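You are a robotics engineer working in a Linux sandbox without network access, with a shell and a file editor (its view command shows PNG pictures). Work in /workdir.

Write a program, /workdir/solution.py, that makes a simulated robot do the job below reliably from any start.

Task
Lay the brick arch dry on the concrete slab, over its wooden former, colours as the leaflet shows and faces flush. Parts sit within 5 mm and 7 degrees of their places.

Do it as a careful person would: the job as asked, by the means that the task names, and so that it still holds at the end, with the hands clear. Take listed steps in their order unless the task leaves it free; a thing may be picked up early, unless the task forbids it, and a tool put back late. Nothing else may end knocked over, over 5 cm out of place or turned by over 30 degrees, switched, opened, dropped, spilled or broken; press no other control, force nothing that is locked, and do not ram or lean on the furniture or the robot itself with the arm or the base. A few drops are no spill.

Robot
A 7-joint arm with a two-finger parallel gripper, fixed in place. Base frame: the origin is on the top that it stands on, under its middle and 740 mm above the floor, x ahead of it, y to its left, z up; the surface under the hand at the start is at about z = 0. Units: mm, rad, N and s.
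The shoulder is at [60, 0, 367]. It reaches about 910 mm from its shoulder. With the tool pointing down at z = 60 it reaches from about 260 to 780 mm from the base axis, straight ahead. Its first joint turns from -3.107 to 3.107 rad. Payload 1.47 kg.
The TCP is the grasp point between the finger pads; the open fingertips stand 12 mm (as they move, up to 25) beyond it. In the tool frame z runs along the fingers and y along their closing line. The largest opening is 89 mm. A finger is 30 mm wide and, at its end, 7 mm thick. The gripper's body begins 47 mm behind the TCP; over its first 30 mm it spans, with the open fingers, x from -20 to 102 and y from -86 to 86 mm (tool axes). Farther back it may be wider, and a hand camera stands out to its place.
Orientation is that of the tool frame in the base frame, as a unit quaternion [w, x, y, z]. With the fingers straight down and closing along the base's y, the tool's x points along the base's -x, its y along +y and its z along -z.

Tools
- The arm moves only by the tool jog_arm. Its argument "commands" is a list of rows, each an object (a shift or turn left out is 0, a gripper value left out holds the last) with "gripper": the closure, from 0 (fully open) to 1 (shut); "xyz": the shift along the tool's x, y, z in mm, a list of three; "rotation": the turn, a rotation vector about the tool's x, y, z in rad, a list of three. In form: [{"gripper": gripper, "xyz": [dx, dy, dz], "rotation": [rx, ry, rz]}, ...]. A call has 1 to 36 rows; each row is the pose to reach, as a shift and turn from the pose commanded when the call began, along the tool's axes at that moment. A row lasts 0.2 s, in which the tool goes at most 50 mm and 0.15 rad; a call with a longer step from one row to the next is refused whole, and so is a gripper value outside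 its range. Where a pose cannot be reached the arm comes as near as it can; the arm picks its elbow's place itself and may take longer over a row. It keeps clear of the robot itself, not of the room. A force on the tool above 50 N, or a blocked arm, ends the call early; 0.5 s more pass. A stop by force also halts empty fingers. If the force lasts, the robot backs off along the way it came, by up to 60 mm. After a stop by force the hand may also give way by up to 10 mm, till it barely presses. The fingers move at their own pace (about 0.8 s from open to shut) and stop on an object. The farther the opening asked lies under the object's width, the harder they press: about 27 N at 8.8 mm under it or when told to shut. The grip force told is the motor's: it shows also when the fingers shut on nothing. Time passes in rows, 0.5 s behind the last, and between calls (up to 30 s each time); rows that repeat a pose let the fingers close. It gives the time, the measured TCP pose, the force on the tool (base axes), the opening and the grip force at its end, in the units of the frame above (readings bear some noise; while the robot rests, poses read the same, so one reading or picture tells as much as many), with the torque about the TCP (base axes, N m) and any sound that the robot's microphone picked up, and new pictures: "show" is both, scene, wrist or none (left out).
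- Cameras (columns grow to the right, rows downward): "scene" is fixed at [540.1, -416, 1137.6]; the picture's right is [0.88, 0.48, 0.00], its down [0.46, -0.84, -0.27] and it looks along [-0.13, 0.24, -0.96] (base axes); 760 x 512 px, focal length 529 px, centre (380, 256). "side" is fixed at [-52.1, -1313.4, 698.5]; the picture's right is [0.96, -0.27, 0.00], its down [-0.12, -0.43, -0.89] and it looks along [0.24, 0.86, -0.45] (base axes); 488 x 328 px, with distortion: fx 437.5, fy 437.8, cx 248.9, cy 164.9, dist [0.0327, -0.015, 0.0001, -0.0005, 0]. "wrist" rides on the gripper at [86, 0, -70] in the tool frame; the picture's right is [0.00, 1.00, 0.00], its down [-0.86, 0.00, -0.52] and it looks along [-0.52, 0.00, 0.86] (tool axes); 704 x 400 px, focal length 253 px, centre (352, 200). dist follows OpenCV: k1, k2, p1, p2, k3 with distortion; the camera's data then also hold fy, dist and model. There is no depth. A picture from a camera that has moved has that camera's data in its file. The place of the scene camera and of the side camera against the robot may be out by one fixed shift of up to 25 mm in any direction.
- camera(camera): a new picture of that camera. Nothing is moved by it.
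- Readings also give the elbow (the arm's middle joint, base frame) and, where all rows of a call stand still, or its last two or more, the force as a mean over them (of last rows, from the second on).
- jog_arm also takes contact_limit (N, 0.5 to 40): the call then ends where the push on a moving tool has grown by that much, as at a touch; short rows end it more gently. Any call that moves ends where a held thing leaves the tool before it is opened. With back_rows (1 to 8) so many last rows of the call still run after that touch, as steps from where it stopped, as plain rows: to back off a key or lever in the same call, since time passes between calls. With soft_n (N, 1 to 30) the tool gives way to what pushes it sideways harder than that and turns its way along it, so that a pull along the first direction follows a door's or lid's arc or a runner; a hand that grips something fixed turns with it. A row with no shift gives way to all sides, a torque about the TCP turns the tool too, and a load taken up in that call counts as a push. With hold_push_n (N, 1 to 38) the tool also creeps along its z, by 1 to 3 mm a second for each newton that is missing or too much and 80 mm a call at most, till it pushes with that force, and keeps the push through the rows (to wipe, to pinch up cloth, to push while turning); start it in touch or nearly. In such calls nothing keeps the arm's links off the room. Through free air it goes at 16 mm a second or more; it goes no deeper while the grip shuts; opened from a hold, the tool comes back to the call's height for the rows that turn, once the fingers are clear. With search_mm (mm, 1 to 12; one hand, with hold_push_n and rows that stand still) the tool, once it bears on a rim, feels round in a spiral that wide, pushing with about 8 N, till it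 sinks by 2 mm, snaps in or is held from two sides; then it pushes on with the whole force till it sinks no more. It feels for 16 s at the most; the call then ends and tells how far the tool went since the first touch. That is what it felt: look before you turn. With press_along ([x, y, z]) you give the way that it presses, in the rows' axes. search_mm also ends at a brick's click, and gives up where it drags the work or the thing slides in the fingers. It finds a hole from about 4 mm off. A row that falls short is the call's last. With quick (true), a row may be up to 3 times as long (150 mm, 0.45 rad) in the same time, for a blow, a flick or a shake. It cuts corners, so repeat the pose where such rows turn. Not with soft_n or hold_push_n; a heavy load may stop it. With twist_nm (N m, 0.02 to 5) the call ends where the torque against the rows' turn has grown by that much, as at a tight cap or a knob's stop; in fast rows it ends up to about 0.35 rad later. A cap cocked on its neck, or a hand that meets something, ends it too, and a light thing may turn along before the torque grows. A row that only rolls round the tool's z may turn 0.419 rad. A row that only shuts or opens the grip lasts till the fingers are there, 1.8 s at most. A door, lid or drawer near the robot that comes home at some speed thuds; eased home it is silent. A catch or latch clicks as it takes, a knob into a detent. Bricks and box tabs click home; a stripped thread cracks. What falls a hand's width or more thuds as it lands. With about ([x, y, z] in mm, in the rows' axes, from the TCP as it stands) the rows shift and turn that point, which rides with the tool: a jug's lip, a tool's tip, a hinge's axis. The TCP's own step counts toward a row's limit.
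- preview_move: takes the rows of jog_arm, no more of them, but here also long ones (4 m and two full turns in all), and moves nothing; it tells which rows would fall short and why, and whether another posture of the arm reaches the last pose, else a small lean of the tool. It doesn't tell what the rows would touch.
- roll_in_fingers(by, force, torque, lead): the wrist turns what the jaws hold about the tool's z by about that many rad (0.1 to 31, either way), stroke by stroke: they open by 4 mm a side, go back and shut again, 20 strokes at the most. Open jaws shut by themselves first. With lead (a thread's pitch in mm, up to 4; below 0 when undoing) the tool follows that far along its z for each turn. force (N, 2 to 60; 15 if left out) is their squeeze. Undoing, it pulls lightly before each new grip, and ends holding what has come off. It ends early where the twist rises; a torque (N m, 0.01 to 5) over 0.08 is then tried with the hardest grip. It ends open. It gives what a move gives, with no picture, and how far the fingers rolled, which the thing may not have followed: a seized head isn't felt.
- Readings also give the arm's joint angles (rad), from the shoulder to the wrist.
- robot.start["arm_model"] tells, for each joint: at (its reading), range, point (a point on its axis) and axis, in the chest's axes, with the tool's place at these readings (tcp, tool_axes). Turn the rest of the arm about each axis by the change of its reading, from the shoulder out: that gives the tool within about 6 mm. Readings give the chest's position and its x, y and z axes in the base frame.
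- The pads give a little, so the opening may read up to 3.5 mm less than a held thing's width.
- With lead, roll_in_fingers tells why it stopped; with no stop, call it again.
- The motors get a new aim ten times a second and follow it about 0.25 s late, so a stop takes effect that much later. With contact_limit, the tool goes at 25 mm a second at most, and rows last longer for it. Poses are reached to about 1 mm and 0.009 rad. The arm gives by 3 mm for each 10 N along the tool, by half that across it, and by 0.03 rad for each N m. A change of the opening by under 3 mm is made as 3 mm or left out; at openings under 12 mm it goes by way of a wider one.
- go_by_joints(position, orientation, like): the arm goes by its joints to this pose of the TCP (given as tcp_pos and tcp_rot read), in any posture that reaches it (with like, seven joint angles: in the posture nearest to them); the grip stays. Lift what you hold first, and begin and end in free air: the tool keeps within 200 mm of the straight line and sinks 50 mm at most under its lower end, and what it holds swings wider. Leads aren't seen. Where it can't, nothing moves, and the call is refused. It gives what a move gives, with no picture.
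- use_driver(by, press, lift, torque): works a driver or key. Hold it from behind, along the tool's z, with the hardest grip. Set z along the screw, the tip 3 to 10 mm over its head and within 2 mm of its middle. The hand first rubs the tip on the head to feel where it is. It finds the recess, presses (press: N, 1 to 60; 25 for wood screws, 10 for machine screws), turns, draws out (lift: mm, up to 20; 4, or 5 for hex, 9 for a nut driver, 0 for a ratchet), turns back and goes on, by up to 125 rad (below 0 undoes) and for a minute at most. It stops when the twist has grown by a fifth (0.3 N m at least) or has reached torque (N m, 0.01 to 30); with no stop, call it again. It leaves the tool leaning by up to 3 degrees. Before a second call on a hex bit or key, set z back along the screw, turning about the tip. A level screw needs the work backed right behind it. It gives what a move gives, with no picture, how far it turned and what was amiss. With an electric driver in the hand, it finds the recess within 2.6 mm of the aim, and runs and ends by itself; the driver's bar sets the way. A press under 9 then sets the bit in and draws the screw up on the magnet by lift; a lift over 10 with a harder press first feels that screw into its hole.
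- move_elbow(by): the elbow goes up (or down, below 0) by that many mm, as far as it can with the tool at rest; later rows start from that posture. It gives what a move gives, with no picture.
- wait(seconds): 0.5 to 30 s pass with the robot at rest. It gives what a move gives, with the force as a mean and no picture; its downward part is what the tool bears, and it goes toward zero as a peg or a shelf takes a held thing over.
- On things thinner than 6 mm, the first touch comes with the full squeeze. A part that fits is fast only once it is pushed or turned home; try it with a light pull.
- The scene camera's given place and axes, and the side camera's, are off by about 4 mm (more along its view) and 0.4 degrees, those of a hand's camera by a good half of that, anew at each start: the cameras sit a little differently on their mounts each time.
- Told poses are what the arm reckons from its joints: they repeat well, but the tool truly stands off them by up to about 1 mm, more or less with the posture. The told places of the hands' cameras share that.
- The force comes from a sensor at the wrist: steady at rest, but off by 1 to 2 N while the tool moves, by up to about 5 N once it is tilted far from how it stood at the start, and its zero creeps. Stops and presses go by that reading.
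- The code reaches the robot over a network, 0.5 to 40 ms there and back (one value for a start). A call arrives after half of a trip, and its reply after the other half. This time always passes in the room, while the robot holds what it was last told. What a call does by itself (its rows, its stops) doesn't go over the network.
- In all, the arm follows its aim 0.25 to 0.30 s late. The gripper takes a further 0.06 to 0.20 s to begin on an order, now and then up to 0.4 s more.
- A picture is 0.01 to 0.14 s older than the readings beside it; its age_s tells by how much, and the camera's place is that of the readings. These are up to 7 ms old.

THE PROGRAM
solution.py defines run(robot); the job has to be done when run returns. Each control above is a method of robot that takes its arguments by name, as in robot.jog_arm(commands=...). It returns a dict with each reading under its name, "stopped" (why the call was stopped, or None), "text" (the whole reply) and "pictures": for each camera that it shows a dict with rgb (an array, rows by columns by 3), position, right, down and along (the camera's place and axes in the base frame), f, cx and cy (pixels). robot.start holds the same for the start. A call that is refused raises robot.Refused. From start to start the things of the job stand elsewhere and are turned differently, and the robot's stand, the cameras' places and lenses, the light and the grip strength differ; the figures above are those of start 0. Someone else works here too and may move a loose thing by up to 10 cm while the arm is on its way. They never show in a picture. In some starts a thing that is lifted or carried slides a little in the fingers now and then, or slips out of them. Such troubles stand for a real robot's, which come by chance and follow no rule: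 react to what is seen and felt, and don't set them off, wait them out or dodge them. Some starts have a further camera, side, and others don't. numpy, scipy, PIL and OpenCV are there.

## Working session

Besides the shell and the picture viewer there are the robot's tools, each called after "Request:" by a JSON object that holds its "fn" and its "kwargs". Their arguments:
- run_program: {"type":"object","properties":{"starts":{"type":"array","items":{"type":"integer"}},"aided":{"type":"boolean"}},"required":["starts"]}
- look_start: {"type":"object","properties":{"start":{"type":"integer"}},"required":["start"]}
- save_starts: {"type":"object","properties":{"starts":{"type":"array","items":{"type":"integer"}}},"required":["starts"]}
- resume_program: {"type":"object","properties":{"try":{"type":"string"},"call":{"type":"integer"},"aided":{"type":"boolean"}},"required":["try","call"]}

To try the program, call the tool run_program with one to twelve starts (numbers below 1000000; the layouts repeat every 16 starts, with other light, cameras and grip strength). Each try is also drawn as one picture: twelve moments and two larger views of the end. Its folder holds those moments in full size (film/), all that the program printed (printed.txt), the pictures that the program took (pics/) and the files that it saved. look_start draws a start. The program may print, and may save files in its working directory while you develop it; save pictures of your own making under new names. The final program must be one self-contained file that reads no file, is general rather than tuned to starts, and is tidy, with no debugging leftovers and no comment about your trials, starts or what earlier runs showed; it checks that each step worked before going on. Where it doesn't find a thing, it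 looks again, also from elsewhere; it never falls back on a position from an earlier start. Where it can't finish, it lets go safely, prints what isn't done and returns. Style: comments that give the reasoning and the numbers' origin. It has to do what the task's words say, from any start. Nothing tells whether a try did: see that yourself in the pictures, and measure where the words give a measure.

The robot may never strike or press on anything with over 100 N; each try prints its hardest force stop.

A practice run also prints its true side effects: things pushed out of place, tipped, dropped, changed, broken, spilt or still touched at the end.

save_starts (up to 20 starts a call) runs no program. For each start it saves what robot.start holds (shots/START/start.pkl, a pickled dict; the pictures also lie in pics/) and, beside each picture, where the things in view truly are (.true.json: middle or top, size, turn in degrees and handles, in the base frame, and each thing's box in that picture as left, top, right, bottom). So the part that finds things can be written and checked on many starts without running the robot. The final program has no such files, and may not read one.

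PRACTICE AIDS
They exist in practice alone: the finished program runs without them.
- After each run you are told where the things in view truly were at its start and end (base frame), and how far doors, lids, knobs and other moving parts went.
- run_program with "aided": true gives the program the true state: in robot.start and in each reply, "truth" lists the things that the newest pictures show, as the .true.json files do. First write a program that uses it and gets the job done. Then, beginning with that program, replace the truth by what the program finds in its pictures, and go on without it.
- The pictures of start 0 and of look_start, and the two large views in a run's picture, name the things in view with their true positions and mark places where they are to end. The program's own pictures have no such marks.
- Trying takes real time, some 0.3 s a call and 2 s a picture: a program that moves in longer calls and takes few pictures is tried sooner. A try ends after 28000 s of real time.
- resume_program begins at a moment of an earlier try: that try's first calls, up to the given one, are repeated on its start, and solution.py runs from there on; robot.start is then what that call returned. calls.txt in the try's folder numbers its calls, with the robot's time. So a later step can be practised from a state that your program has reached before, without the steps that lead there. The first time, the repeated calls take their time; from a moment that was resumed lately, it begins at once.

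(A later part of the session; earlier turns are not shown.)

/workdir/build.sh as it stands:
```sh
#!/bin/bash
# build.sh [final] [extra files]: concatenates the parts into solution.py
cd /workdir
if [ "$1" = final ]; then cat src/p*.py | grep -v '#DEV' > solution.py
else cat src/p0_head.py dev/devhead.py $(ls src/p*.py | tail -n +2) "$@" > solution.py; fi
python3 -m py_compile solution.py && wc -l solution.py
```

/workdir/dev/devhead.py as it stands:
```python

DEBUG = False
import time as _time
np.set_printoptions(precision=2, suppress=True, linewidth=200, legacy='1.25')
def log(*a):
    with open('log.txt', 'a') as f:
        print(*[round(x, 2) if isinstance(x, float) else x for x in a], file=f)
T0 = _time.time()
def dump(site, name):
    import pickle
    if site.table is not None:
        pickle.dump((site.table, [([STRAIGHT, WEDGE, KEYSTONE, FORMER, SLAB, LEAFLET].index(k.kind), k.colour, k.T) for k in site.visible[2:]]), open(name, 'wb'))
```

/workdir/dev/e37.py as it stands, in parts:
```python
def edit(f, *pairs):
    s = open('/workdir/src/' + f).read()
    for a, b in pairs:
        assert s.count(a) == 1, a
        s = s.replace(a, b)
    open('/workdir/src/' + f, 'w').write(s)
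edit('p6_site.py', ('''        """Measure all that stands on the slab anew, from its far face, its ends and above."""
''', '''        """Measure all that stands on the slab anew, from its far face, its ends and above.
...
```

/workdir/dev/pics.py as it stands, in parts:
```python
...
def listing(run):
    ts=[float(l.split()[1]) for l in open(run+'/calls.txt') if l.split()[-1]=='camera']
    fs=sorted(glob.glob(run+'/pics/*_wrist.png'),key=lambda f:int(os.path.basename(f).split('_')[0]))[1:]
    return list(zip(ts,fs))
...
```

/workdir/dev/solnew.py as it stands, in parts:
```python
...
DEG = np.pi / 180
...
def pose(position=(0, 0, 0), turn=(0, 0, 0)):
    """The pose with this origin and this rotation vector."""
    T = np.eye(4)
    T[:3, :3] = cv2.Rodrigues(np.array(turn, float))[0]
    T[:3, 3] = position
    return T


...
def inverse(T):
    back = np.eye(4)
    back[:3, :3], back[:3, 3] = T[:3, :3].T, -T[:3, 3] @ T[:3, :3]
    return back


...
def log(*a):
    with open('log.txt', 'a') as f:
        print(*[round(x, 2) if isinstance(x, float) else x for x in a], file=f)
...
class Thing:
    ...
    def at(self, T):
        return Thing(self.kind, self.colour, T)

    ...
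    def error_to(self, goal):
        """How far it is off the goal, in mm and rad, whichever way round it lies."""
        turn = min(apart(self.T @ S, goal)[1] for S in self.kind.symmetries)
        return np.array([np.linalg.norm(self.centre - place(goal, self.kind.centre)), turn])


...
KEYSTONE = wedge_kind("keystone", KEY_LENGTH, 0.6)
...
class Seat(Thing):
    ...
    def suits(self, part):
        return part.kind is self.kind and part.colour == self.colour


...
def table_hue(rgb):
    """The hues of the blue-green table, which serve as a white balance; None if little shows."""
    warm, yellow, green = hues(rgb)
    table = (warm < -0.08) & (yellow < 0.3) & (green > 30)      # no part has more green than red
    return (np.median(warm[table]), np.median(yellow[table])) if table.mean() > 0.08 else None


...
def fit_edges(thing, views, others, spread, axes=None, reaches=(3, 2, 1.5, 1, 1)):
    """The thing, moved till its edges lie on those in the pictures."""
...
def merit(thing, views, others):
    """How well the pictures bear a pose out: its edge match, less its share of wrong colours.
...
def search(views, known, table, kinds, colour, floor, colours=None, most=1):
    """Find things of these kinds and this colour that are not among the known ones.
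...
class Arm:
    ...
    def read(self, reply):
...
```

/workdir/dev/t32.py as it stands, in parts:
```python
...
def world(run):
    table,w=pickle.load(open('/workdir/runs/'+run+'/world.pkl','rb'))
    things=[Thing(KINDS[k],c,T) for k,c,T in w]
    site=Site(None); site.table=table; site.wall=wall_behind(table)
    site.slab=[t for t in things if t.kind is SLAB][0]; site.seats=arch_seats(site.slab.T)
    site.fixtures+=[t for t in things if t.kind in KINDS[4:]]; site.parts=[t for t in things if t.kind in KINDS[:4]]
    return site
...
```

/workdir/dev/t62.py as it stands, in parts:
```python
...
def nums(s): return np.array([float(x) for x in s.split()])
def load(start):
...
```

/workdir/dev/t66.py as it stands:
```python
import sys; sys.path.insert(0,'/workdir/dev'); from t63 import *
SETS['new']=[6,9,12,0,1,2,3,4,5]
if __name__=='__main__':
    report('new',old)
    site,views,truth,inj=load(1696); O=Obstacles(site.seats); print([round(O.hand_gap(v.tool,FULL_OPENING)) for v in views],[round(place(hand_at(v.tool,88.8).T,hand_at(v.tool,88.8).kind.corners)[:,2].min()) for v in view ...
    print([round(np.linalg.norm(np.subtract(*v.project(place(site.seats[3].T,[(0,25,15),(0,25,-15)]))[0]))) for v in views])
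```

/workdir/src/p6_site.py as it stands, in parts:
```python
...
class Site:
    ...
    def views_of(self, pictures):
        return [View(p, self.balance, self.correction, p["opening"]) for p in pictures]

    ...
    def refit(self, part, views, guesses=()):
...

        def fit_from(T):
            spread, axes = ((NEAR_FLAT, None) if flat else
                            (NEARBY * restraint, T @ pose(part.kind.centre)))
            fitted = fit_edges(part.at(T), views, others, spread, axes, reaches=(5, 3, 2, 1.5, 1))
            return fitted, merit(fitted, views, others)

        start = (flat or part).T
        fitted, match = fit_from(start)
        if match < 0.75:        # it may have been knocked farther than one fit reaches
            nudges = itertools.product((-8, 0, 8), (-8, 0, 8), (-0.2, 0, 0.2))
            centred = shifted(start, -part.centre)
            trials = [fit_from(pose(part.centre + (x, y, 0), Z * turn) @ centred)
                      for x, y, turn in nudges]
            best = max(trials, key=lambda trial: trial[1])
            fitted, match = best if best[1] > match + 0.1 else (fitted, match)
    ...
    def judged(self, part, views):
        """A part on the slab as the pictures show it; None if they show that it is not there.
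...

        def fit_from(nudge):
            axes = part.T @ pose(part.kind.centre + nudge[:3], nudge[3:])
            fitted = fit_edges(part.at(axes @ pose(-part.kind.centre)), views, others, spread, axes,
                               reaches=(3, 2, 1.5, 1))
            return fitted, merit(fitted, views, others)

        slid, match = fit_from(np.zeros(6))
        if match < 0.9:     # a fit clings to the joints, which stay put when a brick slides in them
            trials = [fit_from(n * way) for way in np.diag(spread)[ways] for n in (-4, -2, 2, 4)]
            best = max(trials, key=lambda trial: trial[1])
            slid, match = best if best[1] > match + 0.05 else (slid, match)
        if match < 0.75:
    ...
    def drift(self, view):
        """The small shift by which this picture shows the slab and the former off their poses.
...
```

```bash
cd /workdir && grep -n -E "LAID|ARCH|refit|doubt" runs/044_start509/log.txt | sed 's/np.float64//g' | cut -c1-200 | awk 'NR>=14 && NR<=42'; grep -n "camera" runs/044_start509/calls.txt | awk '{print $2}' | tr '\n' ' ' | cut -c1-1500; echo; grep -n -B16 -m1 ARCH runs/044_start509/log.txt | cut -c1-150
```

```text
187:  refit beige straight brick [348.85 -83.51  66.15] moved [-0.21 -0.45 -0.84] 1.27 match 0.96 False
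189:  LAID [(3, array([0.72, 0.47, 0.19]), 1.4)]
196:  refit beige straight brick [613.35 -31.89  14.84] moved [-0.63  0.61  0.13] 0.09 match 0.93 True
217:  refit beige straight brick [520.98  88.65  66.21] moved [-0.17  0.21 -0.53] 0.86 match 0.84 False
219:  LAID [(4, array([-0.62, -0.31,  0.13]), 1.2)]
223:  refit red straight brick [412.03 161.75  15.  ] moved [-0.05 -0.08  0.14] 0.1 match 0.95 True
255:  refit red straight brick [348.62 -83.15  96.93] moved [-1.   -0.75  0.57] 0.61 match 0.96 False
257:  LAID [(5, array([1.31, 0.25, 0.82]), 0.5)]
264:  refit red straight brick [763.03 405.34  15.12] moved [-1.22 -0.8   0.04] 0.11 match 0.95 True
285:  refit red straight brick [612.24 -51.33  14.9 ] moved [ 0.1  -0.19 -0.6 ] 0.2 match 0.95 True
286:  LAID []
293:  refit red straight brick [612.02 -50.79  14.97] moved [-0.22  0.54  0.06] 0.02 match 0.96 True
315:  refit red straight brick [520.92  88.06  96.  ] moved [-0.18 -0.21 -0.38] 1.09 match 0.96 False
317:  LAID [(6, array([-0.43,  0.08, -0.06]), 1.2)]
322:  refit beige wedge brick [642.26  96.13  20.82] moved [-0.6  -0.22  0.17] 0.3 match 0.88 True
346:  refit beige wedge brick [349.2  -83.16 132.41] moved [-0.64 -0.61 -0.62] 0.76 match 0.95 False
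348:  LAID [(7, array([1.66, 0.32, 0.25]), 0.8)]
355:  refit beige wedge brick [504.   208.82  35.79] moved [-0.34 -0.83 -0.21] 0.15 match 0.96 True
384:  refit beige wedge brick [ 112.03 -427.32   35.99] moved [ 0.36 -0.77 -0.29] 0.29 match 0.96 True
385:  LAID []
393:  refit beige wedge brick [ 306.   -340.59   35.9 ] moved [-0.24  0.84  0.04] 0.04 match 0.95 True
419:  refit beige wedge brick [520.04  86.21 134.43] moved [ 0.45 -0.2   1.25] 5.45 match 0.92 False
421:  LAID [(8, array([0.16, 0.46, 2.27]), 5.4)]
427:  refit red wedge brick [ 143.69 -265.88   20.71] moved [ 0.44  0.47 -0.32] 0.12 match 0.96 True
450:  refit red wedge brick [360.44 -71.34 170.64] moved [-0.3  -0.55 -2.24] 0.39 match 0.96 False
452:  LAID [(9, array([ 0.3 , -0.12, -0.74]), 0.5)]
458:  refit red wedge brick [708.04 332.14  20.94] moved [-0.96 -0.75 -0.06] 0.11 match 0.96 True
481:  refit red wedge brick [510.6   76.56 170.45] moved [ 0.44  0.39 -1.56] 0.32 match 0.95 False
483:  LAID [(10, array([-0.81,  1.04, -1.54]), 0.4)]
10.0 12.0 15.5 21.1 25.0 27.5 29.8 32.1 34.4 37.5 40.3 42.6 52.3 56.1 59.6 63.0 66.1 100.7 115.6 127.4 134.6 146.0 149.0 150.9 157.6 164.9 177.0 182.9 184.7 191.3 199.8 219.5 226.8 228.6 234.7 243.1 255.1 258.3 260.1 266.0 275.7 286.9 290.0 291.8 298.1 303.3 320.0 324.9 326.7 331.0 333.7 335.5 341.9 355.2 372.6 383.1 394.1 407.9 410.8 412.6 418.7 423.5 440.2 443.5 446.1 452.7 460.2 473.2 476.5 495.1 507.1 517.4 534.7 537.5 539.4 546.0 552.6 566.6 568.4 570.2 576.6 584.2 598.8 600.6 602.3 608.8 614.8 630.1 632.9 634.7 640.9 649.2 667.8 670.5 672.4 679.2 682.5 697.6 699.4 701.2 720.6 735.7 738.5 740.3 746.7 753.3 769.9 773.7 775.5 781.9 786.6 788.9 792.6 795.6 797.4 800.6 803.5 804.7 807.9 819.5 836.8 848.8 852.9 854.2 857.0 860.2 861.9 865.1 868.1 869.4 872.5 881.2 899.2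 910.5 915.8 918.2 920.8 923.9 926.6 929.7 933.5 934.8 938.7 947.9 963.5 974.7 979.1 981.2 983.8 987.6 989.3 992.6 995.5 996.9 1000.8 1011.0 1023.0 1034.2 1041.8 1045.6 1048.2 1051.2 1053.0 1056.1 1059.1 1061.3 1064.5 1071.0 1083.1 1095.4 1099.0 1100.5 1104.1 1107.2 1108.9 1112.1 1115.0 1117.2 1120.3 1129.5 1137.5 1150.2 1152.0 1153.8 1160.3 1166.9 1180.4 1182.2 1184.1 1190.7 1199.0 1214.3 1217.2 1218.9 1225.2 1233.9 1247.0 1250.2 1251.9 1258.2 1263.8 1280.9 1284.7 1286.6 1292.9 1297.0 1298.5 1301.2 1304.3 1306.2 1309.3 1312.2 1313.4 1316.5 

655-    jog swing 799.0 [508.2   3.6 373.1] err [-0.23  0.33  0.38] 2.25 jerr 0.04 w 88.8 
656-    jog swing 800.6 [400.6  37.7 334.6] err [-0.37  0.57  0.08] 3.43 jerr 0.01 w 88.8 
657-    jog swing 802.0 [480.3 -34.7 356.6] err [0.59 0.08 0.49] 1.71 jerr 0.01 w 88.8 
658-    jog swing 803.4 [ 557.9 -121.   335.5] err [ 0.16 -0.62  0.03] 2.88 jerr 0.03 w 88.8 
659-    jog swing 804.7 [ 466.5 -168.1  335.7] err [-0.35  0.06  0.22] 6.62 jerr 0.02 w 88.8 
660-    jog swing 806.7 [424.8 -72.3 335.5] err [-0.28  0.24  0.57] 7.25 jerr 0.0 w 88.8 
661-    jog 807.8 3 [396.  -66.3 334.4] err [ 0.36  0.39 -0.53] 8.06 F [ 0.1  0.2 -0.4] w 88.8 elb 1 
662-  drift [0.82 0.56 0.03] [-0.01  0.02 -0.6 ] 0.96
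663-  drift [0.16 0.95 0.25] [ 0.28 -0.2   0.38] 0.95
664-  drift [ 0.1   0.93 -0.12] [ 0.02 -0.06  0.53] 0.94
665-  drift [-0.5  -0.   -0.02] [-0.04 -0.01 -0.14] 0.93
666-  drift [ 0.26  1.01 -0.12] [ 0.09 -0.06 -0.39] 0.95
667-  drift [-0.04  0.23 -0.01] [-0.   -0.   -0.57] 0.94
668-  drift [ 0.51  0.72 -0.13] [ 0.02 -0.1  -0.21] 0.92
669-  drift [0.85 0.22 0.08] [ 0.03 -0.05 -0.46] 0.97
670-  drift [ 0.62 -0.33  0.04] [-0.1  -0.01  0.06] 0.95
671:  ARCH [[0.6, 0.3], [1.9, 0.6], [0.7, 1.1], [0.9, 1.4], [0.7, 1.2], [1.6, 0.5], [0.4, 1.2], [1.7, 0.8], [2.0, 5.7], [0.8, 0.5], [2.0, 0.4], [1.1, 
```

```bash
cd /workdir && cat > dev/e38.py <<'EOF'
def edit(f, *pairs):
    s = open('/workdir/src/' + f).read()
    for a, b in pairs:
        assert s.count(a) == 1, a
        s = s.replace(a, b)
    open('/workdir/src/' + f, 'w').write(s)
edit('p6_site.py', ('''        def fit_from(nudge):
            axes = part.T @ pose(part.kind.centre + nudge[:3], nudge[3:])
            fitted = fit_edges(part.at(axes @ pose(-part.kind.centre)), views, others, spread, axes,
                               reaches=(3, 2, 1.5, 1))
            return fitted, merit(fitted, views, others)

        slid, match = fit_from(np.zeros(6))
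        if match < 0.9:     # a fit clings to the joints, which stay put when a brick slides in them
            trials = [fit_from(n * way) for way in np.diag(spread)[ways] for n in (-4, -2, 2, 4)]
            best = max(trials, key=lambda trial: trial[1])
''', '''        def fit_from(T):
            fitted = fit_edges(part.at(T), views, others, spread, T @ pose(part.kind.centre),
                               reaches=(3, 2, 1.5, 1))
            return fitted, merit(fitted, views, others)

        slid, match = fit_from(part.T)
        seat = next((s for s in self.seats if s.suits(part) and part.error_to(s.T)[0] < 15), None)
        # A fit clings to the joints, which stay put when a brick slides along them. So more fits
        # begin at the seat and up to 12 mm or 10 degrees off it.
        if seat and match < 0.9:
            nudges = [n * way for way in np.diag(spread)[ways] for n in (-4, -2, 2, 4)]
            starts = [seat.T] + [seat.T @ pose(nudge[:3], nudge[3:]) for nudge in nudges]
            best = max(map(fit_from, starts), key=lambda trial: trial[1])
'''))
EOF
cp dev/solnew.py dev/sol37.py; python3 dev/e38.py && ./build.sh && cp solution.py dev/solnew.py && cp v/final_042.py solution.py
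cat > dev/t69.py <<'EOF'
import sys; sys.path.insert(0,'/workdir/dev'); from t63 import *
run='044_start509'; d='/workdir/runs/'+run; log=open(d+'/log.txt').read(); site=world(run)
m=re.search(r'slab2 .*?mount \[(.*?)\] \[(.*?)\]',log); site.correction=pose(nums(m[1]),nums(m[2])/1000)
L=listing(d); site.balance=np.median([h for h in (table_hue(pic(f,88.8)['rgb']) for t,f in L[:12]) if h],0)
st=max((f for f in glob.glob(d+'/state*.pkl') if int(re.findall(r'state(\d+)',f)[0])<780),key=lambda f:int(re.findall(r'state(\d+)',f)[0]))
_,w=pickle.load(open(st,'rb')); site.parts=[Thing(KINDS[k],c,T) for k,c,T in w if k<4]
for p in site.parts:
    if p.kind is KEYSTONE: p.T=site.seats[15].T
views=site.views_of([pic(f,88.8) for t,f in L if 786<t<809]); print(len(views))
for v in views: v.camera=inverse(site.drift(v))@v.camera
for k,s in enumerate(site.seats):
    p=min((p for p in site.parts if s.suits(p)),key=lambda p:p.error_to(s.T)[0]); j=site.judged(p,views); o=[t for t in site.visible if t is not p]
    print(k,p.error_to(s.T)/[1,DEG],round(merit(p,views,o),2),'->',j.error_to(s.T)/[1,DEG],round(merit(j,views,o),2))
EOF
python3 dev/t69.py sol37 | sed -n '1p;10p;15p'; python3 dev/t69.py solnew; python3 dev/t66.py solnew | head -4
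```

```text
2372 solution.py
9
8 [2.3 5.4] 0.69 -> [2.  5.7] 0.81
13 [0. 0.] 0.55 -> [8.  0.3] 0.95
9
0 [0.6 0.3] 0.93 -> [0.6 0.3] 0.93
1 [1.9 0.6] 0.93 -> [1.9 0.6] 0.93
2 [0.7 1.1] 0.95 -> [0.7 1.1] 0.95
3 [0.9 1.4] 0.89 -> [0.9 1.4] 0.89
4 [0.7 1.2] 0.95 -> [0.7 1.2] 0.95
5 [1.6 0.5] 0.92 -> [1.6 0.5] 0.92
6 [0.4 1.2] 0.9 -> [0.4 1.2] 0.9
7 [1.7 0.8] 0.94 -> [1.7 0.8] 0.94
8 [2.3 5.4] 0.69 -> [0.4 0.2] 0.95
9 [0.8 0.5] 0.9 -> [0.8 0.5] 0.9
10 [2.  0.4] 0.68 -> [2.  0.4] 0.68
11 [3.5 0.9] 0.52 -> [1.1 0.8] 0.96
12 [1.5 2.2] 0.81 -> [1.5 2.2] 0.81
13 [0. 0.] 0.55 -> [8.  0.3] 0.95
14 [1.4 0.4] 0.96 -> [1.4 0.4] 0.96
15 [0. 0.] 0.84 -> [0. 0.] 0.84
   off 1699 5 [0.8 4.3 0. ] 0.0 est [0. 0. 0.] 0.0
   MISS 1699 12 [ 5.2  0.  -0.1] 0 est [3.6 0.3 0.7] 0.4
new old hit 31 miss 1 false 0 gone 0 err med/90/max [0.9 1.8 4.3] time 10.8
[40, 40, 40, 40, 40, 40, 40, 40, 40, 40, 40, 40, 40] [322, 320, 316, 320, 320, 323, 183, 179, 234, 234, 234, 179, 183]
```

```bash
cd /workdir && n=$(grep -n -m1 "outcome blocked" runs/044_start1699/log.txt | cut -d: -f1); sed -n "$((n-48)),$((n+6))p" runs/044_start1699/log.txt | sed 's/np.float64//g' | cut -c1-170; grep -A3 -E "^MOVE|LAID" runs/044_start1699/log.txt | grep -E "MOVE|LAID" | head -16 | cut -c1-150
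```

```text
    jog 169.8 1 [519.9  89.6  53.2] err [-0.25 -0.48 -0.44] 1.52 F [0.  0.2 0.2] w 64.3 elb 1 
    jog 172.0 8 [539.1 108.9 128.8] err [-0.23 -0.16  0.16] 1.53 F [0.  0.  0.1] w 64.3 elb 3 
  refit red straight brick [521.19  91.39  36.11] moved [-0.26  0.42 -0.88] 0.44 match 0.96 False
  drift [ 0.65  0.66 -0.35] [ 0.63  0.16 -0.08] 0.95
  LAID [(1, array([ 1.28,  0.33, -0.08]), 0.6)]
MOVE 2 red straight brick [ 445.68 -152.08   14.92] -> [350.48 -80.89  36.6 ] cost 1.06 w 50.0 lean 20 20 real 3602.56
    jog 176.1 1 [538.9 108.8 128.5] err [-0.31 -0.18 -0.22] 1.28 F [ 0.1 -0.2 -0.1] w 68.5 elb 3 
    jog 177.8 5 [539.2 109.5 228.8] err [0.14 0.61 0.19] 1.35 F [ 0.  -0.1  0.1] w 68.5 elb 4 
    jog swing 180.2 [ 463.8 -170.6  181.8] err [ 0.65  0.91 -0.35] 3.44 jerr 0.02 w 68.5 
    jog 182.4 4 [ 462.7 -171.8  107.4] err [-0.42 -0.3   0.24] 4.11 F [-0.1  0.1 -0.1] w 68.5 elb 1 
  refit red straight brick [ 445.54 -151.99   14.85] moved [-0.13  0.08 -0.07] 0.13 match 0.96 True
    jog 183.4 2 [ 459.5 -168.3   93.2] err [-0.1  -0.6   0.23] 5.01 F [-0.1  0.1 -0.1] w 68.5 elb 1 
    jog 186.8 5 [ 444.4 -151.1   31.8] err [-0.33 -0.02 -0.11] 5.71 F [ 0.   0.  -0.1] w 68.5 elb 2 
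    jog 188.0 1 [ 444.2 -151.4   31.9] err [-0.37 -0.31  0.04] 5.18 F [-0.4  0.3  0.6] w 49.9 elb 1 
    jog 190.0 7 [ 445.  -150.4   82. ] err [0.27 0.68 0.09] 2.88 F [ 0.2  0.  -1.8] w 49.9 elb 1 
    jog 191.8 6 [ 426.  -131.7  199.8] err [ 0.04  0.13 -0.2 ] 3.86 F [ 0.   0.1 -2.1] w 49.9 elb 1 
    jog swing 193.8 [ 397.4 -140.9  200.5] err [-0.2  -0.51  0.5 ] 2.72 jerr 0.08 w 49.9 
  held [-0.31  0.94 -1.65] [ 0.08 -2.15  0.09] match 0.93
    jog 200.5 9 [346.  -85.5  80.8] err [-0.17  0.14  0.14] 7.3 F [ 0.3 -0.3 -2. ] w 49.9 elb 1 
  slid? [1.05 2.5 ] match 0.9 0.83
  drift [-1.03  0.5   0.04] [ 0.3   0.11 -0.33] 0.78
    jog 202.4 3 [351.1 -80.2  57.9] err [0.05 0.58 0.23] 6.76 F [ 0.  -0.2 -1.9] w 49.9 elb 11 
  slid? [1.   2.56] match 0.89 0.81
  drift [-0.42  0.64  0.13] [ 0.17  0.02 -0.24] 0.81
    jog 204.0 4 [351.4 -80.1  54.9] err [ 0.39 -0.2   0.46] 8.74 F [0.3 0.  0.1] w 49.9 elb 11 
    jog 205.1 6 [350.9 -79.9  54.9] err [-0.61 -0.51  2.85] 5.87 F [ 0.5  0.  -2.6] w 49.9 elb 11 stopped in row 3: the force on the tool changed by as much as was asked;
  at [-1.12  0.71  2.97] 0.33 F [ 0.5  0.2 -0.7]
    jog 206.1 2 [350.3 -80.6  57.7] err [ 0.01 -0.09 -0.07] 7.45 F [ 0.3 -0.1 -2.1] w 49.9 elb 11 
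  slid? [0.92 2.6 ] match 0.89 0.83
    jog 207.6 4 [351.3 -79.9  55.1] err [ 0.29 -0.    0.66] 3.64 F [ 0.2 -0.2 -0.7] w 49.9 elb 11 
    jog 208.9 6 [350.9 -80.   55.1] err [-0.61 -0.61  3.05] 6.84 F [ 0.2 -0.2 -1.3] w 49.9 elb 11 stopped in row 4: the force on the tool changed by as much as was asked;
  at [-1.31  0.75  3.19] 0.39 F [0.2 0.  0.6]
    jog 209.9 2 [350.5 -81.   57.7] err [ 0.21 -0.39 -0.27] 3.94 F [ 0.3 -0.2 -2.1] w 49.9 elb 10 
  slid? [0.97 2.39] match 0.9 0.84
    jog 211.5 4 [350.8 -80.6  55.4] err [-0.21 -0.7   0.96] 4.58 F [ 0.3 -0.2 -2.1] w 49.9 elb 11 stopped in row 4: the force on the tool changed by as much as was asked;
  at [-1.83  0.27  3.49] 0.25 F [ 0.3  0.  -0.2]
    jog 212.4 2 [350.1 -81.4  58.3] err [-0.09 -0.19  0.03] 3.19 F [ 0.4 -0.3 -2.2] w 49.9 elb 10 
  slid? [1.09 2.13] match 0.85 0.77
    jog 214.2 5 [351.  -80.   54.9] err [-0.01 -0.1   0.46] 2.71 F [ 0.1 -0.5 -0.1] w 49.9 elb 11 
    jog 215.3 6 [351.  -79.9  55.2] err [-0.51 -0.51  3.15] 4.01 F [ 0.3 -0.1 -2.4] w 49.9 elb 11 stopped in row 3: the force on the tool changed by as much as was asked;
  at [-1.16  0.61  3.28] 0.22 F [ 0.3  0.1 -0.5]
    jog 216.3 2 [350.5 -80.6  57.7] err [ 0.11 -0.09 -0.37] 2.62 F [ 0.3 -0.4 -2.4] w 49.9 elb 11 
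  slid? [1.13 2.03] match 0.86 0.8
    jog 217.8 4 [351.  -80.9  54.9] err [-0.01 -1.    0.46] 4.01 F [ 0.2 -0.3 -0.6] w 49.9 elb 11 
    jog 219.0 6 [351.4 -80.4  55.3] err [-0.11 -1.01  3.25] 2.55 F [ 0.4 -0.2 -2.4] w 49.9 elb 11 stopped in row 3: the force on the tool changed by as much as was asked;
  at [-1.21  0.03  3.38] 0.13 F [ 0.4  0.  -0.5]
    jog 220.0 2 [349.9 -80.3  57.8] err [-0.89  0.71 -0.37] 0.0 F [ 0.5 -0.2 -2.2] w 49.9 elb 10 
  slid? [1.12 1.95] match 0.86 0.75
  outcome blocked
    jog 222.2 6 [344.5 -86.7  86.7] err [ 0.26  0.03 -0.02] 2.82 F [ 0.6 -0.1 -2.6] w 49.9 elb 3 
    jog 225.4 5 [339.3 -91.5 146.2] err [-0.68 -0.4  -0.19] 1.41 F [ 0.4  0.1 -2.3] w 49.9 elb 4 
  held [ 0.12 -0.07  1.07] [-0.05  2.    0.14] match 0.88
    jog swing 226.9 [ 318.  -158.9  150.5] err [-0.08 -0.3   0.49] 6.5 jerr 0.01 w 49.9 
    jog swing 228.8 [ 247.  -194.7  150.6] err [ 0.82 -1.04  0.6 ] 5.88 jerr 0.0 w 49.9 
    jog swing 230.6 [ 200.3 -245.1  150.4] err [ 0.29 -0.25  0.4 ] 5.42 jerr 0.12 w 49.9 
MOVE 0 wooden former [ 162.47 -195.72  103.96] -> [435.44   4.3  124.58] cost 0.29 w 44.0 lean 10 10 real 3482.6
  LAID [(0, array([-0.15, -0.07,  0.7 ]), 0.0)]
MOVE 1 red straight brick [ 616.54 -102.47   14.85] -> [520.51  89.34  36.56] cost 1.13 w 50.0 lean 20 20 real 3559.06
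  LAID [(1, array([ 1.28,  0.33, -0.08]), 0.6)]
MOVE 2 red straight brick [ 445.68 -152.08   14.92] -> [350.48 -80.89  36.6 ] cost 1.06 w 50.0 lean 20 20 real 3602.56
  LAID []
MOVE 2 red straight brick [ 298.65 -279.57   15.04] -> [350.48 -80.89  36.6 ] cost 1.37 w 50.0 lean 10 10 real 3716.12
  LAID [(2, array([ 1.  , -0.2 ,  0.07]), 0.4)]
MOVE 3 beige straight brick [651.21  54.74  14.81] -> [520.49  89.37  66.56] cost 0.8 w 50.0 lean 10 10 real 3755.28
  LAID [(3, array([0.04, 0.57, 0.26]), 0.5)]
MOVE 4 beige straight brick [ 433.32 -270.74   14.97] -> [350.47 -80.87  66.6 ] cost 0.85 w 50.0 lean 10 10 real 3791.36
  LAID [(4, array([-0.  , -0.41, -0.62]), 0.9)]
MOVE 5 red straight brick [  62.51 -401.03   14.9 ] -> [520.47  89.39  96.56] cost 1.09 w 50.0 lean 0 0 real 3827.17
  LAID [(5, array([1.11, 0.82, 0.79]), 0.3)]
MOVE 6 red straight brick [509.49 -48.71  14.83] -> [ 312. -301.   15.] cost 1.67 w 68.0 lean 0 0 real 3880.9
  LAID []
```

```bash
cd /workdir && ./build.sh final && awk 'length>100' solution.py; python3 dev/unused.py; grep -n -E "DEV|log\(|dump\(|truth|open\(|pickle|_time" solution.py; cp solution.py v/final_045.py; rm -rf v/src_045; cp -r src v/src_045; diff v/final_042.py solution.py
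```

```text
2325 solution.py
unused def run
405:    red, green, blue = np.moveaxis(np.log(smooth + 6), 2, 0)
1417:    def is_open(foot, up):
1433:                elif angles is not None and is_clear(angles) and (not is_end or is_open(foot, up)):
1744c1744,1748
<         """Measure all that stands on the slab anew, from its far face, its ends and above."""
---
>         """Measure all that stands on the slab anew, from its far face, its ends and above.
> 
>         From above the piers' bricks are only some 10 pixels high, so they are also seen from
>         close by. The hand goes that low only once the tall former is known to be in its seat.
>         """
1746a1751,1754
>         low = [aimed_at(self.slab.T[:3, 3] + side * PIER_MIDDLE * np.cross(Z, face) + height * Z,
>                         270, facing + 0.6 * side, -0.5)
>                for side, height in ((-1, 70), (0, 110), (1, 70))]
>         pictures = self.pictures_from(low) if self.filling(self.seats[0]) else []
1749,1750c1757,1758
<         views = self.views_of(self.round_about(place(self.slab.T, Z * 110), 330, slants))
<         self.check_arch(views)
---
>         pictures += self.round_about(place(self.slab.T, Z * 110), 330, slants)
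>         self.check_arch(self.views_of(pictures))
1782,1785c1790,1806
<         spread = ON_BED if part.kind in (STRAIGHT, FORMER) else ON_FLANK
<         slid = fit_edges(part, views, others, spread, part.T @ pose(part.kind.centre),
<                          reaches=(5, 3, 2, 1.5, 1))
<         match = merit(slid, views, others)
---
>         spread, ways = ((ON_BED, [0, 1, 5]) if part.kind in (STRAIGHT, FORMER) else
>                         (ON_FLANK, [1, 2, 3]))
> 
>         def fit_from(T):
>             fitted = fit_edges(part.at(T), views, others, spread, T @ pose(part.kind.centre),
>                                reaches=(3, 2, 1.5, 1))
>             return fitted, merit(fitted, views, others)
> 
>         slid, match = fit_from(part.T)
>         seat = next((s for s in self.seats if s.suits(part) and part.error_to(s.T)[0] < 15), None)
>         # A fit clings to the joints, which stay put when a brick slides along them. So more fits
>         # begin at the seat and up to 12 mm or 10 degrees off it.
>         if seat and match < 0.9:
>             nudges = [n * way for way in np.diag(spread)[ways] for n in (-4, -2, 2, 4)]
>             starts = [seat.T] + [seat.T @ pose(nudge[:3], nudge[3:]) for nudge in nudges]
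>             best = max(map(fit_from, starts), key=lambda trial: trial[1])
>             slid, match = best if best[1] > match + 0.05 else (slid, match)
```

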